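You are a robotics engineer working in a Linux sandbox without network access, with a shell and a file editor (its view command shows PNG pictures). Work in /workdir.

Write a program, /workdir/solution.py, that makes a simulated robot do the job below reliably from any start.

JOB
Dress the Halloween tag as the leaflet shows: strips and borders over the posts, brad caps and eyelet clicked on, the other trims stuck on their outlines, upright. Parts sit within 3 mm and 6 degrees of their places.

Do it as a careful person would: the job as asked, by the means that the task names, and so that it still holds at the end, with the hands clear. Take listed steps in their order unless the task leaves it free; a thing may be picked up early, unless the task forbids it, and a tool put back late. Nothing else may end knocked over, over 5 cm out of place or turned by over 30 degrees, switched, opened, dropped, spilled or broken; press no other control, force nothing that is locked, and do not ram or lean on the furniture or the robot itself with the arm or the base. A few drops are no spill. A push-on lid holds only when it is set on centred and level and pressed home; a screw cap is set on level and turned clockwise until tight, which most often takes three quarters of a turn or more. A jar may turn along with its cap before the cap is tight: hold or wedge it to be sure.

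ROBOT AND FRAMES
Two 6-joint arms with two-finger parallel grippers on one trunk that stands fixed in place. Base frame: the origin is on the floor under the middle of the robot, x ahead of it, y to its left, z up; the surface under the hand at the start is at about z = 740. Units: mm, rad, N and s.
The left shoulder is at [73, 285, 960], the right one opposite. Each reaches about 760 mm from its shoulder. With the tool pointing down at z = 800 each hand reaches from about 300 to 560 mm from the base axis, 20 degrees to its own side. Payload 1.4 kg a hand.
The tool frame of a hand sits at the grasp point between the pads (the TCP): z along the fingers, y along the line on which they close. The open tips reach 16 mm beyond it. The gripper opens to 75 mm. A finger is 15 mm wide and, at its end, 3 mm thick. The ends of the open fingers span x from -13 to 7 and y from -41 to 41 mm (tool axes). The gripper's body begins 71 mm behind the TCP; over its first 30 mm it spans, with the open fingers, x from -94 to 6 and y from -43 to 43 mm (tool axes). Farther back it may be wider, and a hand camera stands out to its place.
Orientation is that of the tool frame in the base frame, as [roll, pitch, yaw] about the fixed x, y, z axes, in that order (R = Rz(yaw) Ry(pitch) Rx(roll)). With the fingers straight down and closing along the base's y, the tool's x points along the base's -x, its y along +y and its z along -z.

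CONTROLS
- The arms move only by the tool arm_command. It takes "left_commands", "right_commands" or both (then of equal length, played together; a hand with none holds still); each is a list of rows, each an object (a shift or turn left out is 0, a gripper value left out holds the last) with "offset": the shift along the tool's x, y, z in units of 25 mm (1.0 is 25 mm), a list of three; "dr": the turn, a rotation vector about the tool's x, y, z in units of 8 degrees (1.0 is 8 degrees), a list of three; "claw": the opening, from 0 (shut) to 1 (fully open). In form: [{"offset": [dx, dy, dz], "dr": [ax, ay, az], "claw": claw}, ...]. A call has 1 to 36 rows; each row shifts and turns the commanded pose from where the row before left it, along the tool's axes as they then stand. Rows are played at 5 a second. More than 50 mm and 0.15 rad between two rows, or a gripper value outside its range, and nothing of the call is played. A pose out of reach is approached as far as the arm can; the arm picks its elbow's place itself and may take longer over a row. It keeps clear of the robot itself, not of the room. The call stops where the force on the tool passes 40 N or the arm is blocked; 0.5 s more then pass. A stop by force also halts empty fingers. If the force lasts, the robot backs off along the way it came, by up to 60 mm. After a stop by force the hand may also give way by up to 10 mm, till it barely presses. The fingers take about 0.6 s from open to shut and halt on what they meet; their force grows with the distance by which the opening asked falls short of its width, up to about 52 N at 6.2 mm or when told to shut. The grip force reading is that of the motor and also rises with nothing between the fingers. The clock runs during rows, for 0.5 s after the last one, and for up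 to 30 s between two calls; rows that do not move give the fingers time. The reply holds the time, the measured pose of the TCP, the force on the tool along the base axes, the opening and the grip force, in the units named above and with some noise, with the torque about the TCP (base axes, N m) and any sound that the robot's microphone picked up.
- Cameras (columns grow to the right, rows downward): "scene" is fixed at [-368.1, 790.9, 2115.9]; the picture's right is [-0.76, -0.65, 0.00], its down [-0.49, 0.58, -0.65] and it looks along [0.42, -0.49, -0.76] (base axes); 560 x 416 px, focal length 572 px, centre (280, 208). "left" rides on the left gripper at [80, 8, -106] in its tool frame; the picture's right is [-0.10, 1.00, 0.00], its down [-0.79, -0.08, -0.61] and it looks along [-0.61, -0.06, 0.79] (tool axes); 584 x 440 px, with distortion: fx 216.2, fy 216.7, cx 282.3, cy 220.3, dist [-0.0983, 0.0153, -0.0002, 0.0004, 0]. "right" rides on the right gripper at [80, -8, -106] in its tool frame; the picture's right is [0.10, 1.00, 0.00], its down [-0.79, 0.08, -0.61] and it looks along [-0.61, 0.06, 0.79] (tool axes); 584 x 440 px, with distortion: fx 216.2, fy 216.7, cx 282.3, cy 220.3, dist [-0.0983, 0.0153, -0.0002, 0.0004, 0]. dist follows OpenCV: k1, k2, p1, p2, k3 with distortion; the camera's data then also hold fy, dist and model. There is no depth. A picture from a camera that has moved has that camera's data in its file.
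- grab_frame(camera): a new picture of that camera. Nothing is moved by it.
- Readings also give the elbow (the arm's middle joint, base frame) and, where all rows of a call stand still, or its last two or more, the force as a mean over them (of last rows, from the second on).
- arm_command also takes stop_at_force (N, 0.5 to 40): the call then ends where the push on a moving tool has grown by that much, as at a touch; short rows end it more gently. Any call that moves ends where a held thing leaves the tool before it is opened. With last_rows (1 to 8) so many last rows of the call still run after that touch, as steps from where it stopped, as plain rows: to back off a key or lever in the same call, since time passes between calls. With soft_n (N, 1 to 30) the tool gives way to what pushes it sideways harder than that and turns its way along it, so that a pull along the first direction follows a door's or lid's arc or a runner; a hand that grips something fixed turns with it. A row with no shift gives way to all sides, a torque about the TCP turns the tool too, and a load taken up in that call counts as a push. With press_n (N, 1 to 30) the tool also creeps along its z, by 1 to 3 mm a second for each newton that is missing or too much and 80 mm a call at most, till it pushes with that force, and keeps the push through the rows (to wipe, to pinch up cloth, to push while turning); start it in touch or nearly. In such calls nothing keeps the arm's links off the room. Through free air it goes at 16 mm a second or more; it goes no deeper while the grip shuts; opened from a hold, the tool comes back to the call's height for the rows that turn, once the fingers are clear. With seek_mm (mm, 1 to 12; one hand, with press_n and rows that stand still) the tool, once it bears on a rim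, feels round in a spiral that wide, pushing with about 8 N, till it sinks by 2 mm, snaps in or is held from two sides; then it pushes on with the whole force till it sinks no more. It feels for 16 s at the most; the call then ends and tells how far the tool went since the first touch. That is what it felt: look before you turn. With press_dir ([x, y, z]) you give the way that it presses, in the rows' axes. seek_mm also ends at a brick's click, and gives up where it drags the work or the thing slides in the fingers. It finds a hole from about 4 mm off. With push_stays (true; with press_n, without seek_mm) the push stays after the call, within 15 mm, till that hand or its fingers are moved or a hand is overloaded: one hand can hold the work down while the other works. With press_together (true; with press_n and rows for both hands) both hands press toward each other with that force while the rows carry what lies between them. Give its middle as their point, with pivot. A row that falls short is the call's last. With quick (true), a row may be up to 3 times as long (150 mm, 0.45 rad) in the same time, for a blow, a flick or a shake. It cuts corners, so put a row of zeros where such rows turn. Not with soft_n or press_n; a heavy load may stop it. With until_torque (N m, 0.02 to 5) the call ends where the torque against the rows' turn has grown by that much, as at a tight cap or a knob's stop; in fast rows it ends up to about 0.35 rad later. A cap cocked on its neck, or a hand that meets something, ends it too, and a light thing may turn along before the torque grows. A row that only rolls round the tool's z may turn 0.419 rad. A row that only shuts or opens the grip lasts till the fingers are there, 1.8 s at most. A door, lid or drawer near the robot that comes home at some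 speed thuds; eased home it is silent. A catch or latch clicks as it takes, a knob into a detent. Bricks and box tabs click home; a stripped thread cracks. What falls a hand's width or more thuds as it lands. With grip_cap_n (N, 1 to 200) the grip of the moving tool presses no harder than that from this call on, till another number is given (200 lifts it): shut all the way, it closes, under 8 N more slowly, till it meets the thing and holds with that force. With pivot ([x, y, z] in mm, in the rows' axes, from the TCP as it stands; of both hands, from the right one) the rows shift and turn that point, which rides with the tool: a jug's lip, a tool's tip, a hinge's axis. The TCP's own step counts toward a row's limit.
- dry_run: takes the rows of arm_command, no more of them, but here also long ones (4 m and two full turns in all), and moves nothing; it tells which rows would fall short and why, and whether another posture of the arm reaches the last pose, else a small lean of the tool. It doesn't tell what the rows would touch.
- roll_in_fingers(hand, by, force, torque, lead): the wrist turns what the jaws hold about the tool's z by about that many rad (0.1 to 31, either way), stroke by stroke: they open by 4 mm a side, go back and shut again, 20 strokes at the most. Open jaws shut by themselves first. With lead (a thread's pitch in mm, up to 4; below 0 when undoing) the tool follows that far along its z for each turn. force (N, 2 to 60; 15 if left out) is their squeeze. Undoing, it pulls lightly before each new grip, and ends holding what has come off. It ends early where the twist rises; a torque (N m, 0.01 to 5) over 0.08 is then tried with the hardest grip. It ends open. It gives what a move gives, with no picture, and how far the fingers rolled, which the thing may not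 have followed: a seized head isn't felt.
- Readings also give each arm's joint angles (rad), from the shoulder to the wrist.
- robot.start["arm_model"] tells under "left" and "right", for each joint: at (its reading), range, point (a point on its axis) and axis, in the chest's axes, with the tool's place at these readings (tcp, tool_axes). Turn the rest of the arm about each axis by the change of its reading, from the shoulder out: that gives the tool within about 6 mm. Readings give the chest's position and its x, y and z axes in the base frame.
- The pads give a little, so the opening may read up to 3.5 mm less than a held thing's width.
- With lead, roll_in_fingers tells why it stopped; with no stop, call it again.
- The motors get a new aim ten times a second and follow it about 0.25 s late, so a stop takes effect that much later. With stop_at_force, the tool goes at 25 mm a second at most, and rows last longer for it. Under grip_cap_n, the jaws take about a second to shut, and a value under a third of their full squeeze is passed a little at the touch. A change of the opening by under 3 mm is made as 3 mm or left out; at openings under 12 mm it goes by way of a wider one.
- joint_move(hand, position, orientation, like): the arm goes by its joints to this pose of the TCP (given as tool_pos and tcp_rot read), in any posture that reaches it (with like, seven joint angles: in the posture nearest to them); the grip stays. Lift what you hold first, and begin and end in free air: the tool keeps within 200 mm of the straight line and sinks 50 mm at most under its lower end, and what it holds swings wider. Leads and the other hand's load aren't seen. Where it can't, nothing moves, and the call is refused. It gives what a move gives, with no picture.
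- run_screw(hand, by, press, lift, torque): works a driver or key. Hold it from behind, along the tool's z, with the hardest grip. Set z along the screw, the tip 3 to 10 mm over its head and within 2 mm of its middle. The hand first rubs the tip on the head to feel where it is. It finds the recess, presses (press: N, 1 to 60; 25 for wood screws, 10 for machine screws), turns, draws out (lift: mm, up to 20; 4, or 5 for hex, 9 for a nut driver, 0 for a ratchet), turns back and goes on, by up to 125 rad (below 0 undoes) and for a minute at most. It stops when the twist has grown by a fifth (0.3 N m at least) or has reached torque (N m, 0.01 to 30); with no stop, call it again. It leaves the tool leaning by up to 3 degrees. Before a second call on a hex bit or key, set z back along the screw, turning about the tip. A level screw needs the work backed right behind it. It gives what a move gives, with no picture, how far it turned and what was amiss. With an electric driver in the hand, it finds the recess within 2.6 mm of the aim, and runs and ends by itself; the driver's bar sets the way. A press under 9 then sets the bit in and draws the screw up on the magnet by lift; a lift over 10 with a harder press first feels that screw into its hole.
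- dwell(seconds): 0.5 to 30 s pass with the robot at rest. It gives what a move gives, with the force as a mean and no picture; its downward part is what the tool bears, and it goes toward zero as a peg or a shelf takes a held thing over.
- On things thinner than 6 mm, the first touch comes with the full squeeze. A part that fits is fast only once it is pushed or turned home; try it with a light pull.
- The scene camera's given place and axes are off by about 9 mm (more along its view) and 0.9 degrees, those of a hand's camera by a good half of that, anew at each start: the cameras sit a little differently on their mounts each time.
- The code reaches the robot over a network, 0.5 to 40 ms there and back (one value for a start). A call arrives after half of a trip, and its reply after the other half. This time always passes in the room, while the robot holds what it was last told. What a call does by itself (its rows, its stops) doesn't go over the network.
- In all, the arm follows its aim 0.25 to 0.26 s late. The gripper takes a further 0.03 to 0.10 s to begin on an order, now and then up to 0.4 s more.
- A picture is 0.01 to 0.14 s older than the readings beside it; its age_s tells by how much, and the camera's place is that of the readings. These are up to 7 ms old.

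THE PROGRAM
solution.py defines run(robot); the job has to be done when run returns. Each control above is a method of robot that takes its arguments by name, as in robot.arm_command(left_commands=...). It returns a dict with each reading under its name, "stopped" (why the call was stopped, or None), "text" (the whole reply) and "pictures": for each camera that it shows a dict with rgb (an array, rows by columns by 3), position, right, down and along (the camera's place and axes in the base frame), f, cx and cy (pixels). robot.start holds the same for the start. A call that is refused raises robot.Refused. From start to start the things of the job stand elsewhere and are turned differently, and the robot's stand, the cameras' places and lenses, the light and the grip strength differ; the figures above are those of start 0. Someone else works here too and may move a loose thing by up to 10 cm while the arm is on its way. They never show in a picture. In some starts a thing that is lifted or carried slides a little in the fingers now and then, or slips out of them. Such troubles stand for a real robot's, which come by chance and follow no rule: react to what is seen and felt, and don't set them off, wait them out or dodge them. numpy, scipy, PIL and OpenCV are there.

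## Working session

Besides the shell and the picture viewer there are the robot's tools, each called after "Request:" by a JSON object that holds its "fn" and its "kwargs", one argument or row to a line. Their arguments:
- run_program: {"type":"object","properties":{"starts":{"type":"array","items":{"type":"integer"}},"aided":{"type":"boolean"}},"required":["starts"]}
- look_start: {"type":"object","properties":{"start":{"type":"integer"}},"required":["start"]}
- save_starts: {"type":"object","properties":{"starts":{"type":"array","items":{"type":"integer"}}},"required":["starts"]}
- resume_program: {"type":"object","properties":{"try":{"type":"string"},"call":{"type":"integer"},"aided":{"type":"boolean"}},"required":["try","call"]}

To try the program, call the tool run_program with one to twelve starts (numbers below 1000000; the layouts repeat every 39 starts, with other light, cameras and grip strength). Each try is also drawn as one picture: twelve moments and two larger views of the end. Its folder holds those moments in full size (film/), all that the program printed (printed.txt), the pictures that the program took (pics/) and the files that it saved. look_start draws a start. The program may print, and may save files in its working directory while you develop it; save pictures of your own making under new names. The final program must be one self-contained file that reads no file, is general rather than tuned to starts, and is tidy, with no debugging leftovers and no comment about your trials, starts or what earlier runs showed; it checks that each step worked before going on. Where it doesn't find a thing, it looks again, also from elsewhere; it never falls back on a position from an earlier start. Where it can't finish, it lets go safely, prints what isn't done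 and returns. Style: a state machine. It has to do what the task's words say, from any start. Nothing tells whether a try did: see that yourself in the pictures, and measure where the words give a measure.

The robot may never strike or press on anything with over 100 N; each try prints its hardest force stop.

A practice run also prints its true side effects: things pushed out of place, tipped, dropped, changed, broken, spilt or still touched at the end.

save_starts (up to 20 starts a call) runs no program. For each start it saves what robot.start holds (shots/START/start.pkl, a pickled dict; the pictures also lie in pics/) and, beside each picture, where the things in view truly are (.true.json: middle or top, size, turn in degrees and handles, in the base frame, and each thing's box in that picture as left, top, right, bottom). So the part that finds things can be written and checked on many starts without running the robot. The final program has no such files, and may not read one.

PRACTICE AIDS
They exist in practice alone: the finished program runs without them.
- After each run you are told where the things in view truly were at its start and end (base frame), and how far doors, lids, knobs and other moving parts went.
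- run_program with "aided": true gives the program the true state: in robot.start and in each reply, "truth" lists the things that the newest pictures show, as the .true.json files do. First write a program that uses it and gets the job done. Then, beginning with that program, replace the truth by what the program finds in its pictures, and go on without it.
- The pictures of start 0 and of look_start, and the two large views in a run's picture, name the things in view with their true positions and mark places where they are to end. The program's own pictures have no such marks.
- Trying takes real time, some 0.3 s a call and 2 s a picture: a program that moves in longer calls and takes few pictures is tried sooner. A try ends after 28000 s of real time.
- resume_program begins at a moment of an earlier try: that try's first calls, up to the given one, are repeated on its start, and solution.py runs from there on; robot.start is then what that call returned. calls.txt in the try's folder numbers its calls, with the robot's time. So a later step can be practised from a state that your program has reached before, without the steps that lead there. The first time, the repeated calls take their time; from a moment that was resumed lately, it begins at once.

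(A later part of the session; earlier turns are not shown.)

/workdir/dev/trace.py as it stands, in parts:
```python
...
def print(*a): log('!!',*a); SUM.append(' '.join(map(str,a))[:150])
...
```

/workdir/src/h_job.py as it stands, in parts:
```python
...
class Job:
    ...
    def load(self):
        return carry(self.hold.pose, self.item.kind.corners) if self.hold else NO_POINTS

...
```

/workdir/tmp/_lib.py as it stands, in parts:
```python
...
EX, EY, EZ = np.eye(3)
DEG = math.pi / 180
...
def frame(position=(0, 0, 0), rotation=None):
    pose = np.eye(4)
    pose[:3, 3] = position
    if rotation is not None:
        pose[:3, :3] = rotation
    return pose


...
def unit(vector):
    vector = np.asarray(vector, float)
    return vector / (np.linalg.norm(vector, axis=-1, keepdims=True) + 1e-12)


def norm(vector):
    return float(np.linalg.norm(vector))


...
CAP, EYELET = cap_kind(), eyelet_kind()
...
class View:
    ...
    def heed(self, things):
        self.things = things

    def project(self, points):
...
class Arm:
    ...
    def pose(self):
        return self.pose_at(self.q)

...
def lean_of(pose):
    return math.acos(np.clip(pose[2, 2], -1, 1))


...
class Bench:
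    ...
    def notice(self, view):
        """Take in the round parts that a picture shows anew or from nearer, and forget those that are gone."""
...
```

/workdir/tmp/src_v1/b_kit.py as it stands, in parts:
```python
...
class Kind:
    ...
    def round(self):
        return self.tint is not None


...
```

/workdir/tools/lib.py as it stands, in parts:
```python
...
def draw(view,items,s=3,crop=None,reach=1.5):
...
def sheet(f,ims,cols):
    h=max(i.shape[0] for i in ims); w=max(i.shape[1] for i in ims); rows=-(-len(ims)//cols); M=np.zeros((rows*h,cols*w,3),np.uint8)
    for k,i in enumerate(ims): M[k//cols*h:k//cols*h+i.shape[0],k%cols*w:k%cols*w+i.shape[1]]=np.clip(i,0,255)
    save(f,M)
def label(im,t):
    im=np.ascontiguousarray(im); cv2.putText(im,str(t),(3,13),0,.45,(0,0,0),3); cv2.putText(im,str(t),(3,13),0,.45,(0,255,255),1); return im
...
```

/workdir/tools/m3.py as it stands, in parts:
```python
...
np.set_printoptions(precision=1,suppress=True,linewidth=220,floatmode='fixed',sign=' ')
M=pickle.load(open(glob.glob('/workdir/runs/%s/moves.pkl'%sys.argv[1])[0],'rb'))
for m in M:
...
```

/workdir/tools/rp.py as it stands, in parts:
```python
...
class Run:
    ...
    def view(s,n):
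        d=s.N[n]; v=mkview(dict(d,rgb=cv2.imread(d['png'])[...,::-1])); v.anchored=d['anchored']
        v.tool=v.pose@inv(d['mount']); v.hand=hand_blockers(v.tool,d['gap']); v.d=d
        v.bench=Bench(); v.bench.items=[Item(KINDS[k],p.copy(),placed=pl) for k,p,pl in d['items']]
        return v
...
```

```bash
cd /workdir; sed -n 188,215p runs/041_start454/trace.txt | cut -c1-200; cat tools/v1.py; cd tools; python v1.py 041_start454 "[265,272,280,283]" 2 1.4
```

```text
   look #231 l tag=None tool [ 35.9 238.1  42.4] -90/8/0
     confirm True pumpkin border [ 34.6 227.4   3.3] lean 1 yaw -0 TRUE-est [ 0.4  1.6 -0.8] yaw -90 tilt 0
[231 t305 r588 c35] GRIP 
     steer 0: [1.6 1.1] -> [1.6 1.1]
     steer 4: [2.4 0.8] -> [0.9 1. ]
   look #238 l tag=None tool [ 34.4 235.   19.4] -91/8/0
     fit pumpkin border 0.83/0.81/143 moved [-0.  -0.1 -0.3] -> [ 34.6 227.3   3. ] lean 0.7 yaw -0.4
     steer 4: [1.3 1.4] -> [0.7 1.3]
   look #246 l tag=None tool [ 35.1 234.5  40.7] -90/8/0
     fit pumpkin border 0.80/0.74/138 moved [-0.4  0.3 -0.1] -> [ 34.8 226.4  27.1] lean 0.8 yaw -0.3
     hold True [-6.3 -0.4 14.5] anchors [ 35.  276.4  27.2  34.5 176.4  27. ] gap 28.3 TRUE-est [0.2 2.6 0.4] yaw -90 tilt 3
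[246 t322 r615 c35] CARRY 
   look #249 l tag=0.85/402 d[-0.1  1.   0.3] tool [-101.5    8.5   41.9] -90/8/1
     fit pumpkin border 0.80/0.77/137 moved [-0.1  0.  -0. ] -> [-101.8    0.3   28.3] lean 0.4 yaw 0.2
     hold True [-6.3 -0.5 14.5] anchors [-102.    50.3   28.4 -101.7  -49.7   28.3] gap 28.3 TRUE-est [-0.2  0.7  1.2] yaw -90 tilt 2
[249 t326 r625 c35] SEAT goal [-100.     0.     4.5] -90/8/1 open 40
     steer 2: [1.2 1.3] -> [0.5 0.7]
   look #253 l tag=0.85/390 d[-0.2  0.9 -0.1] tool [-99.4   6.9  27.7] -90/8/1
     fit pumpkin border 0.78/0.75/135 moved [-0.1  0.   0. ] -> [-99.8  -1.4  14.2] lean 0.5 yaw -0.2
     hold True [-6.3 -0.5 14.5] anchors [ -99.6   48.6   13.9 -100.   -51.3   14.5] gap 28.3 TRUE-est [-0.2  0.3  0.3] yaw -90 tilt 2
     steer 3: [1.4 1.2] -> [0.6 0.4]
   look #258 l tag=0.86/370 d[0.2 0.1 0.6] tool [-100.     7.6   18. ] -90/8/1
     fit pumpkin border 0.80/0.78/137 moved [-0.  0.  0.] -> [-100.1   -0.5    5.2] lean 0.5 yaw -0.2
     hold True [-6.3 -0.6 14.5] anchors [ -99.9   49.5    5.  -100.2  -50.5    5.4] gap 28.3 TRUE-est [0.1 0.5 0.3] yaw -90 tilt 2
[258 t336 r653 c35] RELEASE 
[261 t340 r662 c36] CHECK 
   look #262 l tag=0.87/399 d[-0.5  0.4 -0.6] tool [-100.9    8.6   37.8] -90/8/1
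     fit pumpkin border 0.82/0.81/141 moved [-0.1 -0.2  0. ] -> [-100.1   -0.2    3. ] lean 1.8 yaw -0.3
from rp import *
R=Run(sys.argv[1]); ns=eval(sys.argv[2]); N=sorted(R.N)
ims=[]
for n in ns:
    n=min(N,key=lambda m:abs(m-n)); v=R.view(n); f=v.d['fits']
    ims.append(label(draw(v,[(KINDS[k].shape,p) for k,p,sc,c in f[-1:]],int(sys.argv[4]) if len(sys.argv)>4 else 1,eval(sys.argv[5]) if len(sys.argv)>5 else None),'%d %s %s'%(n,v.d['state'],v.d['side'])))
sheet('/workdir/tmp/a.png',ims,int(sys.argv[3]) if len(sys.argv)>3 else 3)Traceback (most recent call last):
  File "/workdir/tools/v1.py", line 6, in <module>
    ims.append(label(draw(v,[(KINDS[k].shape,p) for k,p,sc,c in f[-1:]],int(sys.argv[4]) if len(sys.argv)>4 else 1,eval(sys.argv[5]) if len(sys.argv)>5 else None),'%d %s %s'%(n,v.d['state'],v.d['side'])))
                                                                        ~~~^^^^^^^^^^^^^
ValueError: invalid literal for int() with base 10: '1.4'
```

```bash
cd /workdir; cat src/c_vision.py
```

```text
# ---------------------------------------------------------------- pictures and pose fitting

SAMPLES = np.arange(-6, 7)
STEP_FILTER = -SAMPLES * np.exp(-SAMPLES ** 2 / 4.5)
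STEP_FILTER /= STEP_FILTER[:6].sum()
LINE_FILTER = (1 - SAMPLES ** 2 / 5) * np.exp(-SAMPLES ** 2 / 10)
LINE_FILTER = (LINE_FILTER - LINE_FILTER.mean()) / 2.5
DISC = cv2.getStructuringElement(cv2.MORPH_ELLIPSE, (5, 5))
SOFT, BLOOM = 1.3, 0.4      # pixels: how much more hues are blurred, and how far edges may seem to grow
LUMA = np.float32([0.299, 0.587, 0.114])
BOARD_HUE = np.array([0.32, 0.43])
BOARD_SPOTS = np.array([(x, y, BOARD_Z) for x in range(-170, 141, 20) for y in range(-320, 321, 20) if abs(y) > 120 or x < -130])


@dataclass
class Fit:
    pose: np.ndarray        # in the tag's frame
    cov: np.ndarray         # in the thing's own axes
    score: float            # share of the probes in view that found their edge
    count: int              # how many did
    weakest: float = 0.0    # that share among those that face along x, or along y

    @property
    def sure(self):
        return self.score > 0.45 and self.weakest > 0.35 and self.count >= 15


class View:
    """One picture of a hand camera, with the camera's place and what stands in its way."""

    def __init__(self, picture):
        self.rgb = np.asarray(picture["rgb"], np.float32)
        self.focal = np.array([picture["f"], picture.get("fy", picture["f"])])
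        self.centre = np.array([picture["cx"], picture["cy"]]) - 0.5
        self.dist = np.array(picture.get("dist", np.zeros(5)), float)
        self.pose, self.anchored = np.eye(4), False     # anchored: the tag has told the pose
        self.hand, self.things = [], []                 # bodies with their poses

    def heed(self, things):
        self.things = things

    def project(self, points):
        local = carry(inv(self.pose), points)
        xy = local[..., :2] / np.maximum(local[..., 2:], 1.0)
        x, y = xy[..., :1], xy[..., 1:]
        r2 = np.minimum(x * x + y * y, 9)
        k1, k2, p1, p2, k3 = self.dist
        xy = xy * (1 + r2 * (k1 + r2 * (k2 + r2 * k3)))
        xy += np.concatenate([2 * p1 * x * y + p2 * (r2 + 2 * x * x), 2 * p2 * x * y + p1 * (r2 + 2 * y * y)], -1)
        return np.where(local[..., 2:] > 5, xy * self.focal + self.centre, -1e4)

    def rays(self, pixels):
        matrix = np.array([[self.focal[0], 0, self.centre[0]], [0, self.focal[1], self.centre[1]], [0, 0, 1]])
        xy = cv2.undistortPointsIter(np.reshape(pixels, (-1, 1, 2)).astype(float), matrix, self.dist,
                                     None, None, (3, 20, 1e-6)).reshape(-1, 2)
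        return unit(at_height(xy, 1) @ self.pose[:3, :3].T)

    def on_plane(self, pixels, z):
        eye, rays = self.pose[:3, 3], self.rays(pixels)
        return eye + rays * ((z - eye[2]) / np.minimum(rays[:, 2], -1e-3))[:, None]

    def reach(self, pose, mm):
        """How many pixels to search for a thing that may be so far from this pose."""
        point = pose[:3, 3]
        return np.clip(mm * np.linalg.norm(self.project(point + np.eye(3)) - self.project(point), ord=2), 2.5, 9)

    def layers(self):
        """The colours, and what must be added to make the brightness as blurred as the camera makes the hues."""
        luma = self.rgb @ LUMA
        return np.dstack([self.rgb, cv2.GaussianBlur(luma, (0, 0), SOFT) - luma])

    def sample(self, pixels, soft=False):
        pixels = np.asarray(pixels, np.float32)
        values = cv2.remap(self.layers, pixels.reshape(len(pixels), -1, 2), None, cv2.INTER_CUBIC,
                           borderMode=cv2.BORDER_REPLICATE).reshape(*pixels.shape[:-1], 4)
        return values[..., :3] + values[..., 3:] * soft

    def sees(self, points, margin=1.0):
        pixels = self.project(points)
        seen = (pixels > 4).all(1) & (pixels < np.array(self.rgb.shape[1::-1]) - 5).all(1)
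        eye = self.pose[:3, 3]
        rays = unit(points - eye)
        for solid, pose in self.hand + self.things:
            toward = carry(pose, solid.centre) - eye
            near = seen & ((rays @ toward) ** 2 > toward @ toward - (solid.radius + 2 * margin) ** 2)
            if near.any():
                back = inv(pose)
                seen[near] = ~solid.hides(carry(back, eye), carry(back, points[near]), margin)
        return seen

    def silhouette(self, solid, pose):
        """Probes round the outline that a convex body shows."""
        pixels = self.project(carry(pose, solid.corners))
        local = carry(inv(self.pose) @ pose, solid.corners)
        if (local[:, 2] < 5).any():
            return NO_PROBES
        order = cv2.convexHull((local[:, :2] / local[:, 2:]).astype(np.float32), returnPoints=False).ravel()
        order = np.r_[order, order[0]]
        corners = solid.corners[order]
        run = np.r_[0, np.cumsum(np.linalg.norm(np.diff(pixels[order], axis=0), axis=1))]
        count = int(np.clip(run[-1] / 3, 16, 160))
        marks = (np.arange(count) + 0.5) / count * run[-1]
        points = np.stack([np.interp(marks, run, corners[:, k]) for k in range(3)], 1)
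        along = unit(np.diff(corners, axis=0))[np.searchsorted(run, marks) - 1]
        outward = unit(np.cross(along, points - carry(inv(pose), self.pose[:3, 3])))
        return probe_rows(points, along, outward, solid.tint)

    def probes(self, shape, pose):
        """The shape's probes that this picture should show."""
        eye = carry(inv(pose), self.pose[:3, 3])
        rim = shape.rim.copy()
        rim[((eye - rim[:, :3]) * rim[:, 6:9]).sum(1) > 0, 2] = shape.foot
        groups = [rim, shape.marks[shape.marks[:, 2] < eye[2]] if shape.facing_up else shape.marks]
        if eye[2] < -0.35 * norm(eye):
            groups.append(shape.beneath)
        for solid in shape.solids:
            rows = self.silhouette(solid, pose)
            for other in shape.solids:
                if other is not solid:
                    rows = rows[~other.hides(eye, rows[:, :3], 0.3 if other.tint is solid.tint else -0.3)]
            groups.append(rows)
        rows = np.concatenate(groups)
        return rows[self.sees(carry(pose, rows[:, :3]))] if len(rows) else rows

    def measure(self, rows, pose, reach):
        """Look for each probe's edge across its line, up to reach pixels away.

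        Gives the offsets in pixels, their rates of change with the pose and with the blooming
        of edges, the contrasts, and which probes were fit to be used.
        """
        points, turn = carry(pose, rows[:, :3]), pose[:3, :3]
        pixels = self.project(points)
        rate = np.stack([self.project(points + 0.05 * axis) - pixels for axis in turn.T], -1) / 0.05
        along = unit(np.einsum("nij,nj->ni", rate, rows[:, 3:6]))
        across = np.c_[along[:, 1], -along[:, 0]]
        scale = np.einsum("ni,nij,nj->n", across, rate, rows[:, 6:9])
        across *= np.sign(scale)[:, None]
        width, room = rows[:, 12] * abs(scale), rows[:, 13] * abs(scale)
        pitch = np.maximum(np.maximum(0.5, width / 5), reach / 12)
        half = int(math.ceil(reach / max(0.5, reach / 12))) + 1
        offsets = np.arange(-half - 6, half + 7) * pitch[:, None]
        line = pixels[:, None] + offsets[..., None] * across[:, None]
        hue_only = abs(rows[:, 9:12].sum(1))[:, None, None] < 0.1
        profile = sum(self.sample(line + side * along[:, None], hue_only) for side in (-0.8, 0, 0.8)) / 3 + 12
        signal = np.log(np.maximum(profile, 1)) if reach > 3 else profile / profile.mean(1, keepdims=True)
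        windows = np.lib.stride_tricks.sliding_window_view(signal, 13, 1)
        change = np.einsum("nsck,nk->nsc", windows, np.where(rows[:, 12:13] > 0, LINE_FILTER, STEP_FILTER))
        answer = np.einsum("nsc,nc->ns", change, rows[:, 9:12])
        glare = profile[:, 6:-6].min(2).max(1) > 205
        either = np.maximum(answer, change.mean(2) * 0.7)
        answer = np.where((glare & (rows[:, 9] > 0))[:, None], either, answer)
        left, middle, right, offsets = answer[:, :-2], answer[:, 1:-1], answer[:, 2:], offsets[:, 7:-7]
        peaks = (middle >= left) & (middle > right) & (abs(offsets) <= np.minimum(reach + 0.5, room)[:, None])
        merit = np.where(peaks, middle * np.exp(-0.5 * (offsets / reach) ** 2), -1)
        pick = np.arange(len(rows)), merit.argmax(1)
        bend = np.minimum(left[pick] - 2 * middle[pick] + right[pick], -1e-9)
        offset = offsets[pick] + pitch * np.clip(0.5 * (left[pick] - right[pick]) / bend, -1, 1)
        gradient = np.einsum("ni,nij->nj", across, rate)
        usable = room >= min(reach, 8)
        contrast = np.where((merit[pick] > 0) & usable, middle[pick], 0)
        return offset, np.c_[gradient, np.cross(rows[:, :3], gradient), width == 0], contrast, usable

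    def fit(self, shape, guess, cov, reach=5.0, start=None):
        """Move a shape from its guessed pose, with that covariance, onto its edges in the picture."""
        pose, prior = guess if start is None else start, np.linalg.inv(block_diag(cov, BLOOM ** 2))
        reaches = np.geomspace(reach, 1.5, 2 + int(2.2 * math.log(reach / 1.5)))
        for reach in reaches:
            rows = self.probes(shape, pose)
            if len(rows) < 6:
                return Fit(guess, cov, 0.0, 0)
            offset, rate, contrast, usable = self.measure(rows, pose, reach)
            trust = np.clip(contrast / shape.contrast - 0.5, 0, 1)
            moved, step = np.r_[untwist(inv(guess) @ pose), 0], np.zeros(7)
            for slack in np.geomspace(reach, max(0.3, reach / 6), 5):
                miss = offset - rate @ step
                weight = trust / (1 + (miss / slack) ** 2) ** 2
                weight *= min(1, 60 / (weight.sum() + 1e-9)) / max(0.35, reach / 5) ** 2
                known = prior + rate.T @ (rate * weight[:, None])
                step = np.linalg.solve(known, rate.T @ (weight * offset) - prior @ moved)
            pose = pose @ twist(step[:6])
        found = (abs(offset - rate @ step) < 0.8) & (contrast > shape.contrast * 0.7)
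        facing = rows[:, 6:8] ** 2
        return Fit(pose, np.linalg.inv(known)[:6, :6], found.sum() / max(usable.sum(), 1), int(found.sum()),
                   ((found @ facing + 1) / (usable @ facing + 1)).min())

    def best_fit(self, shape, guess, cov, reach):
        """The best of the fits from the guess and from poses that are a little off it."""
        def merit(fit):
            moved = untwist(inv(guess) @ fit.pose)
            return (fit.score + fit.weakest / 2) * min(fit.count, 30) - 0.25 * moved @ np.linalg.solve(cov, moved)

        points, steps = self.probes(shape, guess)[:, :3], 1.2 * np.linalg.cholesky(cov).T
        pixels, starts = self.project(carry(guess, points)), [guess]
        for start in (guess @ twist(step) for step in (*steps, *-steps)):
            starts += [start] * bool((abs(self.project(carry(start, points)) - pixels) > 2).any())
        return max([self.fit(shape, guess, cov, reach), *(self.fit(shape, guess, cov, 2.3, start) for start in starts)], key=merit)

    def section(self, plane, half, step):
        """A square of the x-y plane of this pose as a picture in log colour, and where it is in view."""
        count = 4 * int(half / step / 4 + 1)
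        axis = np.arange(-count, count + 1, 4) * step
        coarse = carry(plane, at_height(np.stack(np.meshgrid(axis, axis, indexing="ij"), -1).reshape(-1, 2), 0))
        layers = np.c_[self.project(coarse), self.sees(coarse, 2.0)].reshape(len(axis), -1, 3).astype(np.float32)
        layers = cv2.warpAffine(layers, np.eye(2, 3) * 4, (2 * count + 1,) * 2)
        return np.log(np.maximum(self.sample(layers[..., :2]), 0) + 12), layers[..., 2] > 0.99

    def shadow(self, plane, size, step, bodies):
        """The cells of such a section in which these bodies show."""
        mask, back = np.zeros((size, size), np.uint8), inv(plane)
        eye = carry(back, self.pose[:3, 3])
        for corners in bodies:
            corners = carry(back, corners)
            cells = (eye + (corners - eye) / np.maximum(1 - corners[:, 2:] / eye[2], 0.05))[:, :2] / step + size // 2
            cv2.fillConvexPoly(mask, cv2.convexHull(np.round(cells[:, ::-1] * 8).astype(np.int32)), 1, shift=3)
        return mask

    def scan(self, shape, centre, half, z, yaws, step=1.25, count=3):
        """Likely poses of a flat shape that lies at height z, up to half away from the centre."""
        rows = np.r_[shape.marks, shape.rim]
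        rows = rows[::1 + len(rows) // 130]
        border = int(np.linalg.norm(rows[:, :2], axis=1).max() / step) + 2
        image, seen = self.section(flat(*centre[:2], z + rows[:, 2].max()), half + border * step, step)
        size = len(image) - 2 * border

        @functools.lru_cache(None)
        def slopes(tint):
            level = cv2.GaussianBlur(image @ np.float32(tint), (0, 0), 0.8)
            return np.gradient(level)

        @functools.lru_cache(None)
        def answer(tint, heading):
            along_x, along_y = slopes(tint)
            steep = np.hypot(along_x, along_y) + 1e-6
            facing = -(along_x * math.cos(heading * math.pi / 8) + along_y * math.sin(heading * math.pi / 8)) / steep
            value = np.maximum(facing, 0) ** 4 * np.minimum(steep / (0.3 * shape.contrast), 1) ** 2
            return np.where(seen, cv2.dilate(value, np.ones((3, 3))), np.float32(0.4))

        scores = np.zeros((len(yaws), size, size), np.float32)
        for score, yaw in zip(scores, yaws):
            cells = np.round(rows[:, :3] @ rot(EZ * yaw).T / step).astype(int) + border
            headings = np.round((np.arctan2(rows[:, 7], rows[:, 6]) + yaw) * 8 / math.pi).astype(int) % 16
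            for (i, j, _), heading, tint in zip(cells, headings, rows[:, 9:12]):
                score += answer(tuple(tint), heading)[i:i + size, j:j + size]
        best, poses = cv2.GaussianBlur(scores.max(0), (0, 0), 0.7) / len(rows), []
        while len(poses) < count and best.max() > 0.5:
            i, j = np.unravel_index(best.argmax(), best.shape)
            poses.append(flat(*(centre[:2] + (np.array([i, j]) - size // 2) * step), z, yaws[scores[:, i, j].argmax()]))
            cv2.circle(best, (int(j), int(i)), int(12 / step), 0, -1)
        return poses

    def board_hue(self):
        points = BOARD_SPOTS[self.sees(BOARD_SPOTS, 3.0)]
        return np.median(-np.diff(np.log(self.sample(self.project(points)) + 12)), 0) if len(points) > 20 else BOARD_HUE

    def likeness(self, image, hue):
        """How far each cell of a section has this hue, from -1 to 1."""
        chroma, along = -np.diff(image) - self.board_hue, unit(hue) / norm(hue)
        return np.float32(np.clip((chroma @ along - 1.3 * abs(chroma @ (along[::-1] * (1, -1))) - 0.22) / 0.15, -1, 1))

    def patches(self, known):
        """Small patches of each hue, off the bodies known to have it: the hue and a point on the line of sight."""
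        plane, step, found = flat(0, -130, 0), 2.5, []
        image, seen = self.section(plane, 480, step)
        for hue, bodies in known.items():
            free = cv2.dilate(self.shadow(plane, len(image), step, bodies), np.ones((3, 3))) == 0
            mask = cv2.morphologyEx(np.float32(seen & free & (self.likeness(image, hue) > 0.3)), cv2.MORPH_CLOSE, DISC)
            level = cv2.GaussianBlur(mask, (0, 0), 2.4) - cv2.GaussianBlur(mask, (0, 0), 8)
            for cell in np.argwhere((level > 0.22) & (level == cv2.dilate(level, np.ones((7, 7))))):
                found.append((hue, carry(plane, (*(cell - len(image) // 2) * step, 0))))
        return found


class Portrait:
    """A square of a picture, faced straight on, that is compared with how round parts would look there."""

    STEP, PLAY = 0.8, 9

    def __init__(self, view, point, hue, pale_bodies):
        toward = unit(view.pose[:3, 3] - point)
        across = unit(np.cross(view.pose[:3, 1], toward))
        self.view, self.plane = view, frame(point, np.array([across, np.cross(toward, across), toward]).T)
        image, seen = view.section(self.plane, 31, self.STEP)
        image, self.size = cv2.GaussianBlur(image, (0, 0), 0.7), len(image)
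        middle = np.s_[self.size // 2 - 10:self.size // 2 + 11]
        self.share_seen = seen[middle, middle].mean()
        plain = seen & (view.shadow(self.plane, self.size, self.STEP, pale_bodies) == 0)
        yellow = image[..., 1] - image[..., 2]
        grey = plain * np.clip((np.percentile(yellow[plain] if plain.any() else yellow, 30) - yellow - 0.03) / 0.04, -1, 1)
        body = view.likeness(image, hue)
        spot = -body
        if hue == GOLD_HUE:
            hollow = cv2.morphologyEx(image[..., :2].mean(2), cv2.MORPH_BLACKHAT, np.ones((9, 9)))
            body, spot = cv2.morphologyEx(body, cv2.MORPH_CLOSE, DISC), 1 + 3 * np.clip((hollow - 0.2) / 0.2, -1, 1)
            spot = np.where(body > 0, spot, -2)
        self.evidence = np.float32(np.dstack([body, spot, 0.6 * grey]) * seen[..., None])

    def match(self, kind, turn):
        """The share of the part that is borne out when it is turned so, and where its middle then lies."""
        size, local = self.size - 2 * self.PLAY, self.plane[:3, :3].T @ turn
        solids = sorted(kind.shape.solids, key=lambda solid: (local @ solid.centre)[2])
        layers = [(solid.corners, 2 * (solid.tint is GREY)) for solid in solids]
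        spot = kind.shape.marks if local[2, 2] > 0.15 else kind.shape.beneath if local[2, 2] < -0.35 else NO_PROBES
        template = np.zeros((size, size, 3), np.uint8)
        for corners, layer in layers + [(spot[:, :3], 1)] * bool(len(spot)):
            cells = (corners - kind.middle) @ local[1::-1].T / self.STEP + size // 2
            cv2.fillConvexPoly(template, cv2.convexHull(np.round(cells * 8).astype(np.int32)), np.eye(3)[layer] * 255, cv2.LINE_AA, 3)
        template = cv2.erode(template, np.ones((2, 2))) / np.float32(255)
        scores = cv2.matchTemplate(self.evidence, template, cv2.TM_CCORR)
        cell = np.array(np.unravel_index(scores.argmax(), scores.shape))
        shift = (cell - self.PLAY + 0.5) * self.STEP
        return scores.max() * self.STEP ** 2 / (200 if kind.hue == GOLD_HUE else 420), carry(self.plane, (*shift, 0))
```

```bash
cd /workdir; grep -v "steer\|SLOW" runs/041_start454/trace.txt | sed -n 188,215p | cut -c1-200; cd tools; cat rp.py; python v1.py 041_start454 "[266,273,280,284]" 2 1
```

```text
[262 t340 r664 c36] APPROACH brad cap right at [ 121.2 -107.9   13.5] 15/39/0 gap 30 cost 6.4 to CLICK [76. 50.  6.]
   look #267 r tag=None tool [  86.6 -122.5   38.5] 15/22/0
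     confirm False brad cap [ 125.3 -106.8   -5. ] lean 0 yaw -6 TRUE-est [ 0.7 -0.2  0. ] yaw 14 tilt 0
!! The brad cap is not where it was.
[267 t353 r683 c36] CHOOSE bra(-203,-55,0) bra(-137,-126,0) ora(-26,-195,0) eye(-108,-274,91) gre(-20,-289,0) pur(19,-230,0) bra(189,-309,0) pur(50,-234,16) gre(123,-269,90)
[267 t353 r683 c36] SEARCH 
   look #270 r tag=None tool [ 68.  -94.4  51.3] -12/35/0
[270 t358 r689 c37] CHOOSE bra(-203,-55,0) bra(-137,-126,0) ora(-26,-195,0) eye(-108,-274,91) gre(-20,-289,0) pur(19,-230,0) bra(189,-309,0) pur(50,-234,16) gre(123,-269,90) bra(106,-107,0)
[270 t358 r689 c37] APPROACH brad cap right at [ 102.  -106.    13.4] -15/39/0 gap 30 cost 5.9 to CLICK [76. 50.  6.]
   look #274 r tag=None tool [  80.4 -115.6   42. ] -15/22/0
     confirm False brad cap [ 106.2 -107.1   -5.1] lean 0 yaw 22 TRUE-est [19.8  0.1  0.1] yaw 14 tilt 0
!! The brad cap is not where it was.
[274 t363 r701 c37] CHOOSE bra(-203,-55,0) bra(-137,-126,0) ora(-26,-195,0) eye(-108,-274,91) gre(-20,-289,0) bra(189,-309,0) pur(50,-234,16) gre(123,-269,90)
[274 t363 r701 c37] SEARCH 
   look #278 r tag=0.81/310 d[1.4 1.9 2.7] tool [  57.7 -122.3   55.9] 19/21/0
[278 t367 r706 c37] CHOOSE bra(-203,-55,0) bra(-137,-126,0) ora(-26,-195,0) eye(-108,-274,91) gre(-20,-289,0) bra(189,-309,0) bra(125,-107,0) pur(20,-230,0)
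[278 t367 r706 c37] APPROACH brad cap right at [ 121.7 -108.9   13.5] 15/39/0 gap 30 cost 5.9 to CLICK [76. 50.  6.]
   look #281 r tag=None tool [  86.5 -121.7   34.9] 15/22/0
     confirm True brad cap [ 141.8 -102.6   -5.1] lean 0 yaw 77 TRUE-est [-15.8  -4.4   0.1] yaw 14 tilt 0
[281 t371 r714 c38] APPROACH brad cap right at [ 137.7 -103.7   13.5] 15/39/0 gap 30 cost 6.1 to CLICK [76. 50.  6.]
   look #284 r tag=None tool [  82.9 -124.9   26.3] 15/20/0
     confirm True brad cap [ 145.3 -102.    -5.1] lean 0 yaw 45 TRUE-est [-19.3  -5.    0.1] yaw 14 tilt 0
[284 t375 r721 c39] GRIP 
   look #287 r tag=0.86/106 d[-0.1 -1.9 -2.3] tool [ 138.1 -106.    31.9] 15/43/0
     fit brad cap 0.04/0.13/1 moved [0. 1. 0.] -> [ 145.3 -101.    -5. ] lean 0.0 yaw 15.0
   look #293 r tag=0.86/77 d[ 0.4 -0.4  0.7] tool [ 139.6 -103.1   12.9] 15/44/0
     fit brad cap 0.16/0.41/4 moved [-1.3  1.5 -0.1] -> [ 144.  -100.5   -5.2] lean 0.1 yaw 15.0
!! Setback in grip: the fingers have not closed on the brad cap
from lib import *
KINDS={k.name:k for k in (STRIP,BONES,PUMPKINS,CAT,BAT,POISON,VENOM,*ROSETTES,CAP,EYELET)}
class Run:
    def __init__(s,name):
        s.dir=sorted(glob.glob(f'/workdir/runs/{name}*'))[0]; s.V=pickle.load(open(s.dir+'/views.pkl','rb'))
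        P=[p for p in sorted(glob.glob(s.dir+'/pics/*.png'),key=lambda p:int(p.split('/')[-1].split('_')[0])) if '/000_' not in p]
        for v,p in zip(s.V,P): v['png']=p; assert v['side'] in p,(p,v['n'])
        s.N={v['n']:v for v in s.V}
    def view(s,n):
        d=s.N[n]; v=mkview(dict(d,rgb=cv2.imread(d['png'])[...,::-1])); v.anchored=d['anchored']
        v.tool=v.pose@inv(d['mount']); v.hand=hand_blockers(v.tool,d['gap']); v.d=d
        v.bench=Bench(); v.bench.items=[Item(KINDS[k],p.copy(),placed=pl) for k,p,pl in d['items']]
        return v
    def shown(s,n,scale=3,crop=None):
        v=s.view(n); f=v.d['fits']
        it=[(KINDS[k].shape,p) for k,p,sc,c in f[-1:]]
        return label(draw(v,it,scale,crop),'%d %s'%(n,v.d['state']))
def ytr(T):
    y=T[:3,1]; roll=math.asin(y[2]); yaw=math.atan2(-y[0],y[1]); M=(spin(2,yaw)@spin(0,roll)).T@T[:3,:3]; return '%d/%d/%d'%(round(yaw/DEG),round(math.atan2(M[0,2],-M[2,2])/DEG),round(roll/DEG))
```

View /workdir/tmp/a.png

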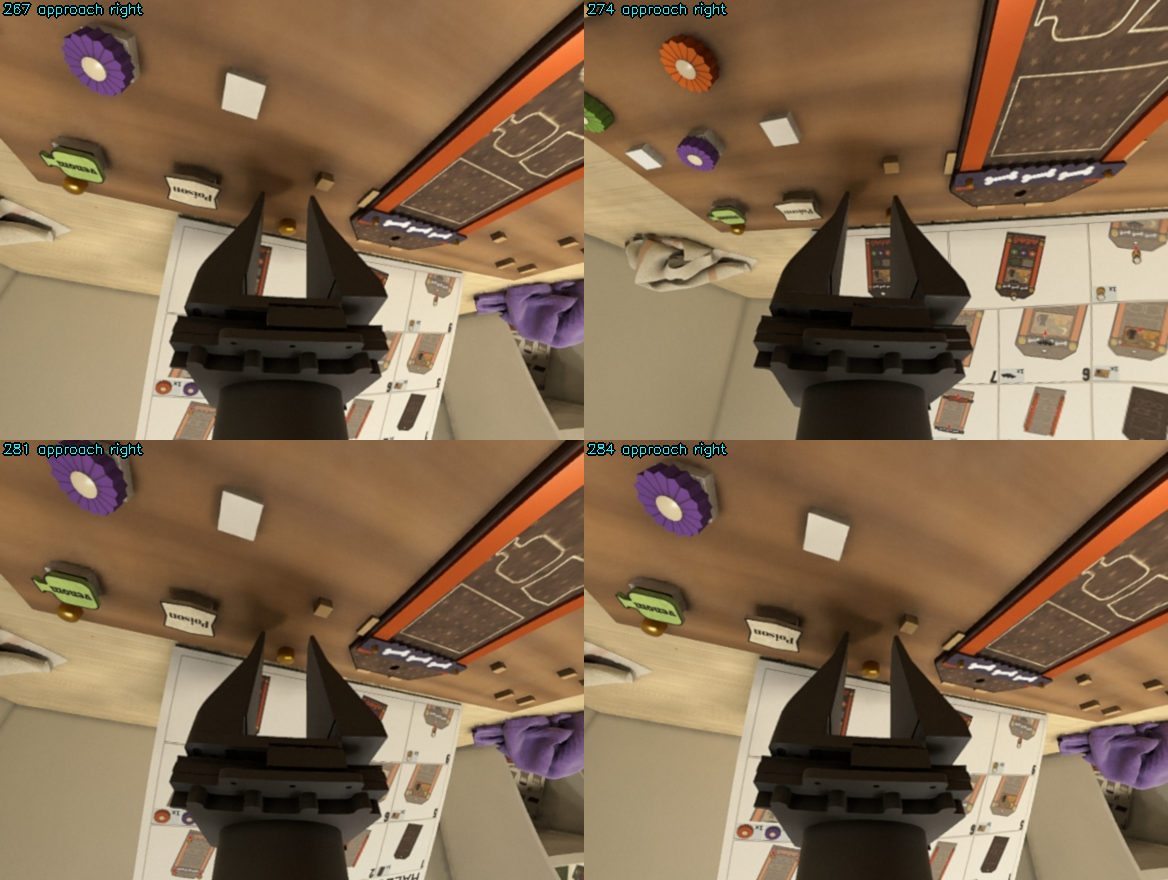

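```bash
cd /workdir/tools; sed -n 1,80p lib.py; cat > v2.py <<'E'
from rp import *
R=Run(sys.argv[1]); ns=eval(sys.argv[2]); true=np.array(eval(sys.argv[3]),float); N=sorted(R.N); ims=[]
for n in ns:
    n=min(N,key=lambda m:abs(m-n)); v=R.view(n)
    b=v.bench; b.items=[i for i in b.items if not (i.kind.round and norm(i.middle-true)<50)]
    b.notice(v); near=[i for i in b.items if i.kind.round and norm(i.middle-true)<60]
    print(n,v.anchored,[(i.kind.name,i.pose[:3,3].round(1),round(lean_of(i.pose)/DEG)) for i in near],'elev %.0f'%(math.asin(-unit(true-v.pose[:3,3])[2])/DEG),'dist %.0f'%norm(true-v.pose[:3,3]))
    u=v.project(true+EZ*6).astype(int); crop=(max(u[0]-40,0),max(u[1]-30,0),max(u[0]-40,0)+80,max(u[1]-30,0)+60)
    v.heed([]); ims.append(label(draw(v,[(i.kind.shape,i.pose) for i in near]+[(CAP.shape,frame(true))],5,crop),str(n)))
sheet('/workdir/tmp/a.png',ims,3)
E
python v2.py 041_start454 "[267,270,274,278,281,284]" "(126,-107,-5)"
```

```text
import sys,glob,pickle,time
sys.path.insert(0,'/workdir/tools')
src=''.join(open(f).read() for f in sorted(glob.glob('/workdir/src/*.py')))
open('/workdir/tmp/_lib.py','w').write(src)
exec(compile(src,'/workdir/tmp/_lib.py','exec'))
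np.set_printoptions(precision=2,suppress=True,linewidth=200)
def save(f,im): cv2.imwrite(f,np.clip(im,0,255).astype(np.uint8)[...,::-1] if im.ndim==3 else np.clip(im,0,255).astype(np.uint8))
def draw(view,items,s=3,crop=None,reach=1.5):
    im=cv2.resize(np.clip(view.rgb,0,255).astype(np.uint8),None,fx=s,fy=s,interpolation=cv2.INTER_CUBIC); allp=[]
    for shape,pose in items:
        rows=view.probes(shape,pose)
        if not len(rows): continue
        off,_,con,us=view.measure(rows,pose,reach); px=view.project(carry(pose,rows[:,:3])); allp.append(px)
        for p,o,c,u in zip(px,off,con,us):
            col=(0,255,0) if abs(o)<.8 and c>shape.contrast*.7 else (255,0,0) if u else (0,128,255)
            cv2.circle(im,tuple(int(round(v)) for v in ((p+.5)*s-.5)*4),4,col,-1,cv2.LINE_AA,2)
    if crop is not None:
        if len(crop)==2:
            c=np.concatenate(allp).mean(0) if allp else (292,150); x0=int(np.clip(c[0]-crop[0]/2,0,584-crop[0])); y0=int(np.clip(c[1]-crop[1]/2,0,440-crop[1])); crop=(x0,y0,x0+crop[0],y0+crop[1])
        im=im[crop[1]*s:crop[3]*s,crop[0]*s:crop[2]*s].copy()
    return im
def sheet(f,ims,cols):
    h=max(i.shape[0] for i in ims); w=max(i.shape[1] for i in ims); rows=-(-len(ims)//cols); M=np.zeros((rows*h,cols*w,3),np.uint8)
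    for k,i in enumerate(ims): M[k//cols*h:k//cols*h+i.shape[0],k%cols*w:k%cols*w+i.shape[1]]=np.clip(i,0,255)
    save(f,M)
def label(im,t):
    im=np.ascontiguousarray(im); cv2.putText(im,str(t),(3,13),0,.45,(0,0,0),3); cv2.putText(im,str(t),(3,13),0,.45,(0,255,255),1); return im
def given(d):
    U,_,V=np.linalg.svd(np.array([d['right'],d['down'],d['along']]).T); return frame(d['position'],U@V)
def mkview(d):
    v=View(dict(rgb=d['rgb'],f=d['focal'][0],fy=d['focal'][1],cx=d['centre'][0]+.5,cy=d['centre'][1]+.5,dist=d['dist'])); v.pose=d['pose'].copy(); return v
gam=lambda im,g=.6:255*(np.clip(im,0,255)/255.)**g
big=lambda im,s:cv2.resize(np.asarray(im,np.float32),None,fx=s,fy=s,interpolation=cv2.INTER_CUBIC)
def planeview(v,origin,a,b,ra,rb,s,step=10,g=.6,marks=True):
    """columns along a (range ra), rows along b (range rb, increasing upward)"""
    A=np.arange(ra[0],ra[1],1/s); B=np.arange(rb[1],rb[0],-1/s)
    P=np.asarray(origin,float)+A[None,:,None]*np.asarray(a,float)+B[:,None,None]*np.asarray(b,float)
    m=np.ascontiguousarray(gam(v.sample(v.project(P)),g).astype(np.uint8))
    if marks: gridon(m,ra,rb,s,step)
    return m
def gridon(m,ra,rb,s,step=10):
    for x in range(-(-ra[0]//step)*step,ra[1],step):
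        c=int(round((x-ra[0])*s)); cv2.putText(m,str(x),(c-8,10),0,.35,(0,255,255),1)
        for y in range(-(-rb[0]//step)*step,rb[1],step):
            r=int(round((rb[1]-y)*s)); cv2.drawMarker(m,(c,r),(0,255,255),0,3); cv2.putText(m,str(y),(1,r+4),0,.35,(0,255,255),1)
    return m
267 False [] elev 36 dist 198
270 False [('brad cap', array([ 106.2, -107.1,   -5.1]), 0)] elev 28 dist 215
274 False [] elev 37 dist 201
278 True [('brad cap', array([ 125.8, -107.8,   -5.1]), 0)] elev 37 dist 230
281 False [('brad cap', array([ 141.8, -102.6,   -5.1]), 0)] elev 36 dist 195
284 False [('brad cap', array([ 145.3, -102. ,   -5.1]), 0)] elev 34 dist 194
```

View /workdir/tmp/a.png

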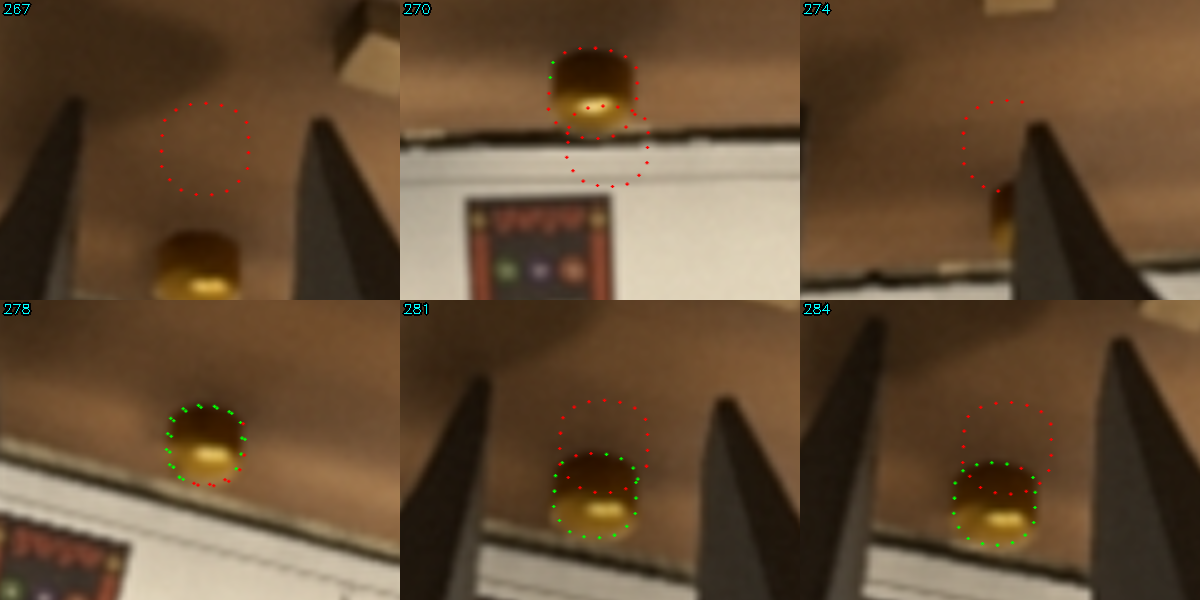

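```bash
cd /workdir/tools; cat > m4.py <<'E'
from rp import *
np.set_printoptions(precision=3,suppress=True,linewidth=220)
R=Run(sys.argv[1]); M=pickle.load(open(R.dir+'/moves.pkl','rb')); a,b=int(sys.argv[2]),int(sys.argv[3])
for v in R.V:
    if a<=v['n']<=b:
        m=[m for m in M if m['n']<v['n'] and m['side']==v['side']][-1]
        js=json.load(open(v['png'].replace('.png','.json'))) if 0 else None
        print(v['n'],v['anchored'],'aim',m['aims'][-1],'end-aim',m['q1']-m['aims'][-1],'pic-end',v['q']-m['q1'],'dt %.1f rows %d'%(m['t1']-m['t0'],len(m['aims'])))
E
python m4.py 041_start454 255 345; cat ../runs/041_start454/pics/$(ls ../runs/041_start454/pics | grep json | sed -n 50p)
```

```text
258 True aim [ 0.731  1.021  1.126  0.856  1.46  -0.825] end-aim [-0.004 -0.013 -0.001  0.002 -0.006 -0.006] pic-end [ 0.003  0.003 -0.007  0.002 -0.     0.001] dt 2.7 rows 11
262 True aim [ 0.727  0.961  1.085  0.927  1.453 -0.833] end-aim [-0.002  0.015  0.018 -0.014  0.001 -0.   ] pic-end [ 0.002  0.004 -0.011  0.005 -0.     0.001] dt 2.4 rows 9
267 False aim [0.291 1.237 0.63  0.801 1.581 0.096] end-aim [ 0.    -0.017  0.017 -0.008  0.003  0.003] pic-end [-0.    -0.002  0.003 -0.001 -0.002 -0.001] dt 5.4 rows 24
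270 False aim [0.413 0.927 1.199 0.388 1.911 0.603] end-aim [-0.004  0.021 -0.026  0.016 -0.008 -0.008] pic-end [-0.    -0.001  0.001  0.002 -0.     0.001] dt 4.4 rows 16
274 False aim [0.322 1.285 0.5   0.929 1.776 0.618] end-aim [ 0.002 -0.029  0.055 -0.019 -0.007  0.   ] pic-end [-0.001  0.009 -0.02   0.012 -0.001 -0.   ] dt 4.7 rows 15
278 True aim [0.299 1.028 0.942 0.714 1.555 0.041] end-aim [ 0.002  0.019 -0.037  0.011  0.004  0.002] pic-end [ 0.001 -0.002  0.017 -0.002  0.001  0.002] dt 2.8 rows 10
281 False aim [0.286 1.24  0.635 0.802 1.581 0.095] end-aim [ 0.003 -0.007  0.007 -0.007 -0.002  0.001] pic-end [ 0.     0.003 -0.009  0.008 -0.001  0.   ] dt 3.9 rows 10
284 False aim [0.284 1.248 0.615 0.811 1.58  0.093] end-aim [ 0.002  0.008  0.011  0.002 -0.    -0.   ] pic-end [ 0.    -0.002  0.004 -0.001 -0.001  0.   ] dt 4.0 rows 13
287 True aim [0.298 1.102 1.071 0.121 1.601 0.101] end-aim [-0.001 -0.011 -0.004  0.012 -0.002 -0.002] pic-end [ 0.    -0.002 -0.     0.003 -0.002 -0.   ] dt 5.2 rows 21
293 True aim [0.301 1.136 1.093 0.051 1.596 0.105] end-aim [ 0.    -0.01  -0.005  0.007  0.001 -0.002] pic-end [-0.    -0.004  0.005 -0.    -0.002 -0.001] dt 1.0 rows 2
300 False aim [ 0.252  1.256  0.618  0.738  1.325 -0.409] end-aim [ 0.003  0.003  0.026 -0.007  0.002  0.006] pic-end [-0.    -0.004  0.006  0.    -0.002 -0.001] dt 4.7 rows 20
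305 True aim [0.928 1.101 0.897 0.721 1.592 0.153] end-aim [-0.    -0.008 -0.011  0.009  0.001  0.002] pic-end [ 0.     0.    -0.002 -0.     0.    -0.001] dt 6.6 rows 30
312 True aim [0.941 0.921 1.409 0.177 1.628 0.16 ] end-aim [ 0.001 -0.01  -0.003  0.01   0.001 -0.007] pic-end [ 0.001  0.    -0.004  0.002  0.002 -0.   ] dt 0.9 rows 2
318 True aim [0.94  0.856 1.377 0.252 1.626 0.151] end-aim [-0.     0.019  0.006 -0.003  0.003  0.003] pic-end [ 0.     0.    -0.003  0.002 -0.    -0.   ] dt 1.8 rows 6
321 True aim [ 0.437  1.146  0.839  0.527  1.499 -0.053] end-aim [ 0.003 -0.026  0.029 -0.019  0.004  0.005] pic-end [ 0.     0.002 -0.005  0.003  0.002  0.   ] dt 4.5 rows 19
324 True aim [ 0.431  1.044  1.021  0.371  1.491 -0.047] end-aim [ 0.006  0.02  -0.003  0.002  0.005 -0.   ] pic-end [ 0.    -0.001 -0.001  0.001  0.001 -0.   ] dt 1.8 rows 5
330 True aim [ 0.435  1.083  1.038  0.327  1.504 -0.054] end-aim [ 0.001 -0.003  0.001  0.004 -0.003 -0.001] pic-end [ 0.001 -0.002  0.001 -0.001  0.001  0.001] dt 0.9 rows 2
332 True aim [ 0.433  1.103  1.047  0.307  1.497 -0.044] end-aim [ 0.003 -0.019  0.002  0.014  0.002 -0.005] pic-end [ 0.001 -0.003  0.004 -0.003  0.003  0.001] dt 2.7 rows 10
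334 True aim [ 0.436  1.095  1.062  0.342  1.503 -0.049] end-aim [ 0.003 -0.01  -0.01  -0.021  0.002  0.001] pic-end [ 0.    -0.001 -0.002  0.001  0.    -0.002] dt 1.4 rows 4
344 False aim [-0.     1.268  0.603  0.803  1.58   0.064] end-aim [-0.003 -0.04   0.003  0.012  0.001  0.002] pic-end [ 0.     0.023 -0.001  0.015 -0.002 -0.   ] dt 5.7 rows 25
{"position": [617.6, 360.1, 866.6], "right": [0.9561, -0.0923, 0.2783], "down": [-0.2634, -0.6873, 0.6769], "along": [0.1288, -0.7205, -0.6814], "f": 216.2, "cx": 282.3, "cy": 220.3, "fy": 216.7, "dist": [-0.0983, 0.0153, -0.0002, 0.0004, 0], "model": "radial", "age_s": 0.039}
```

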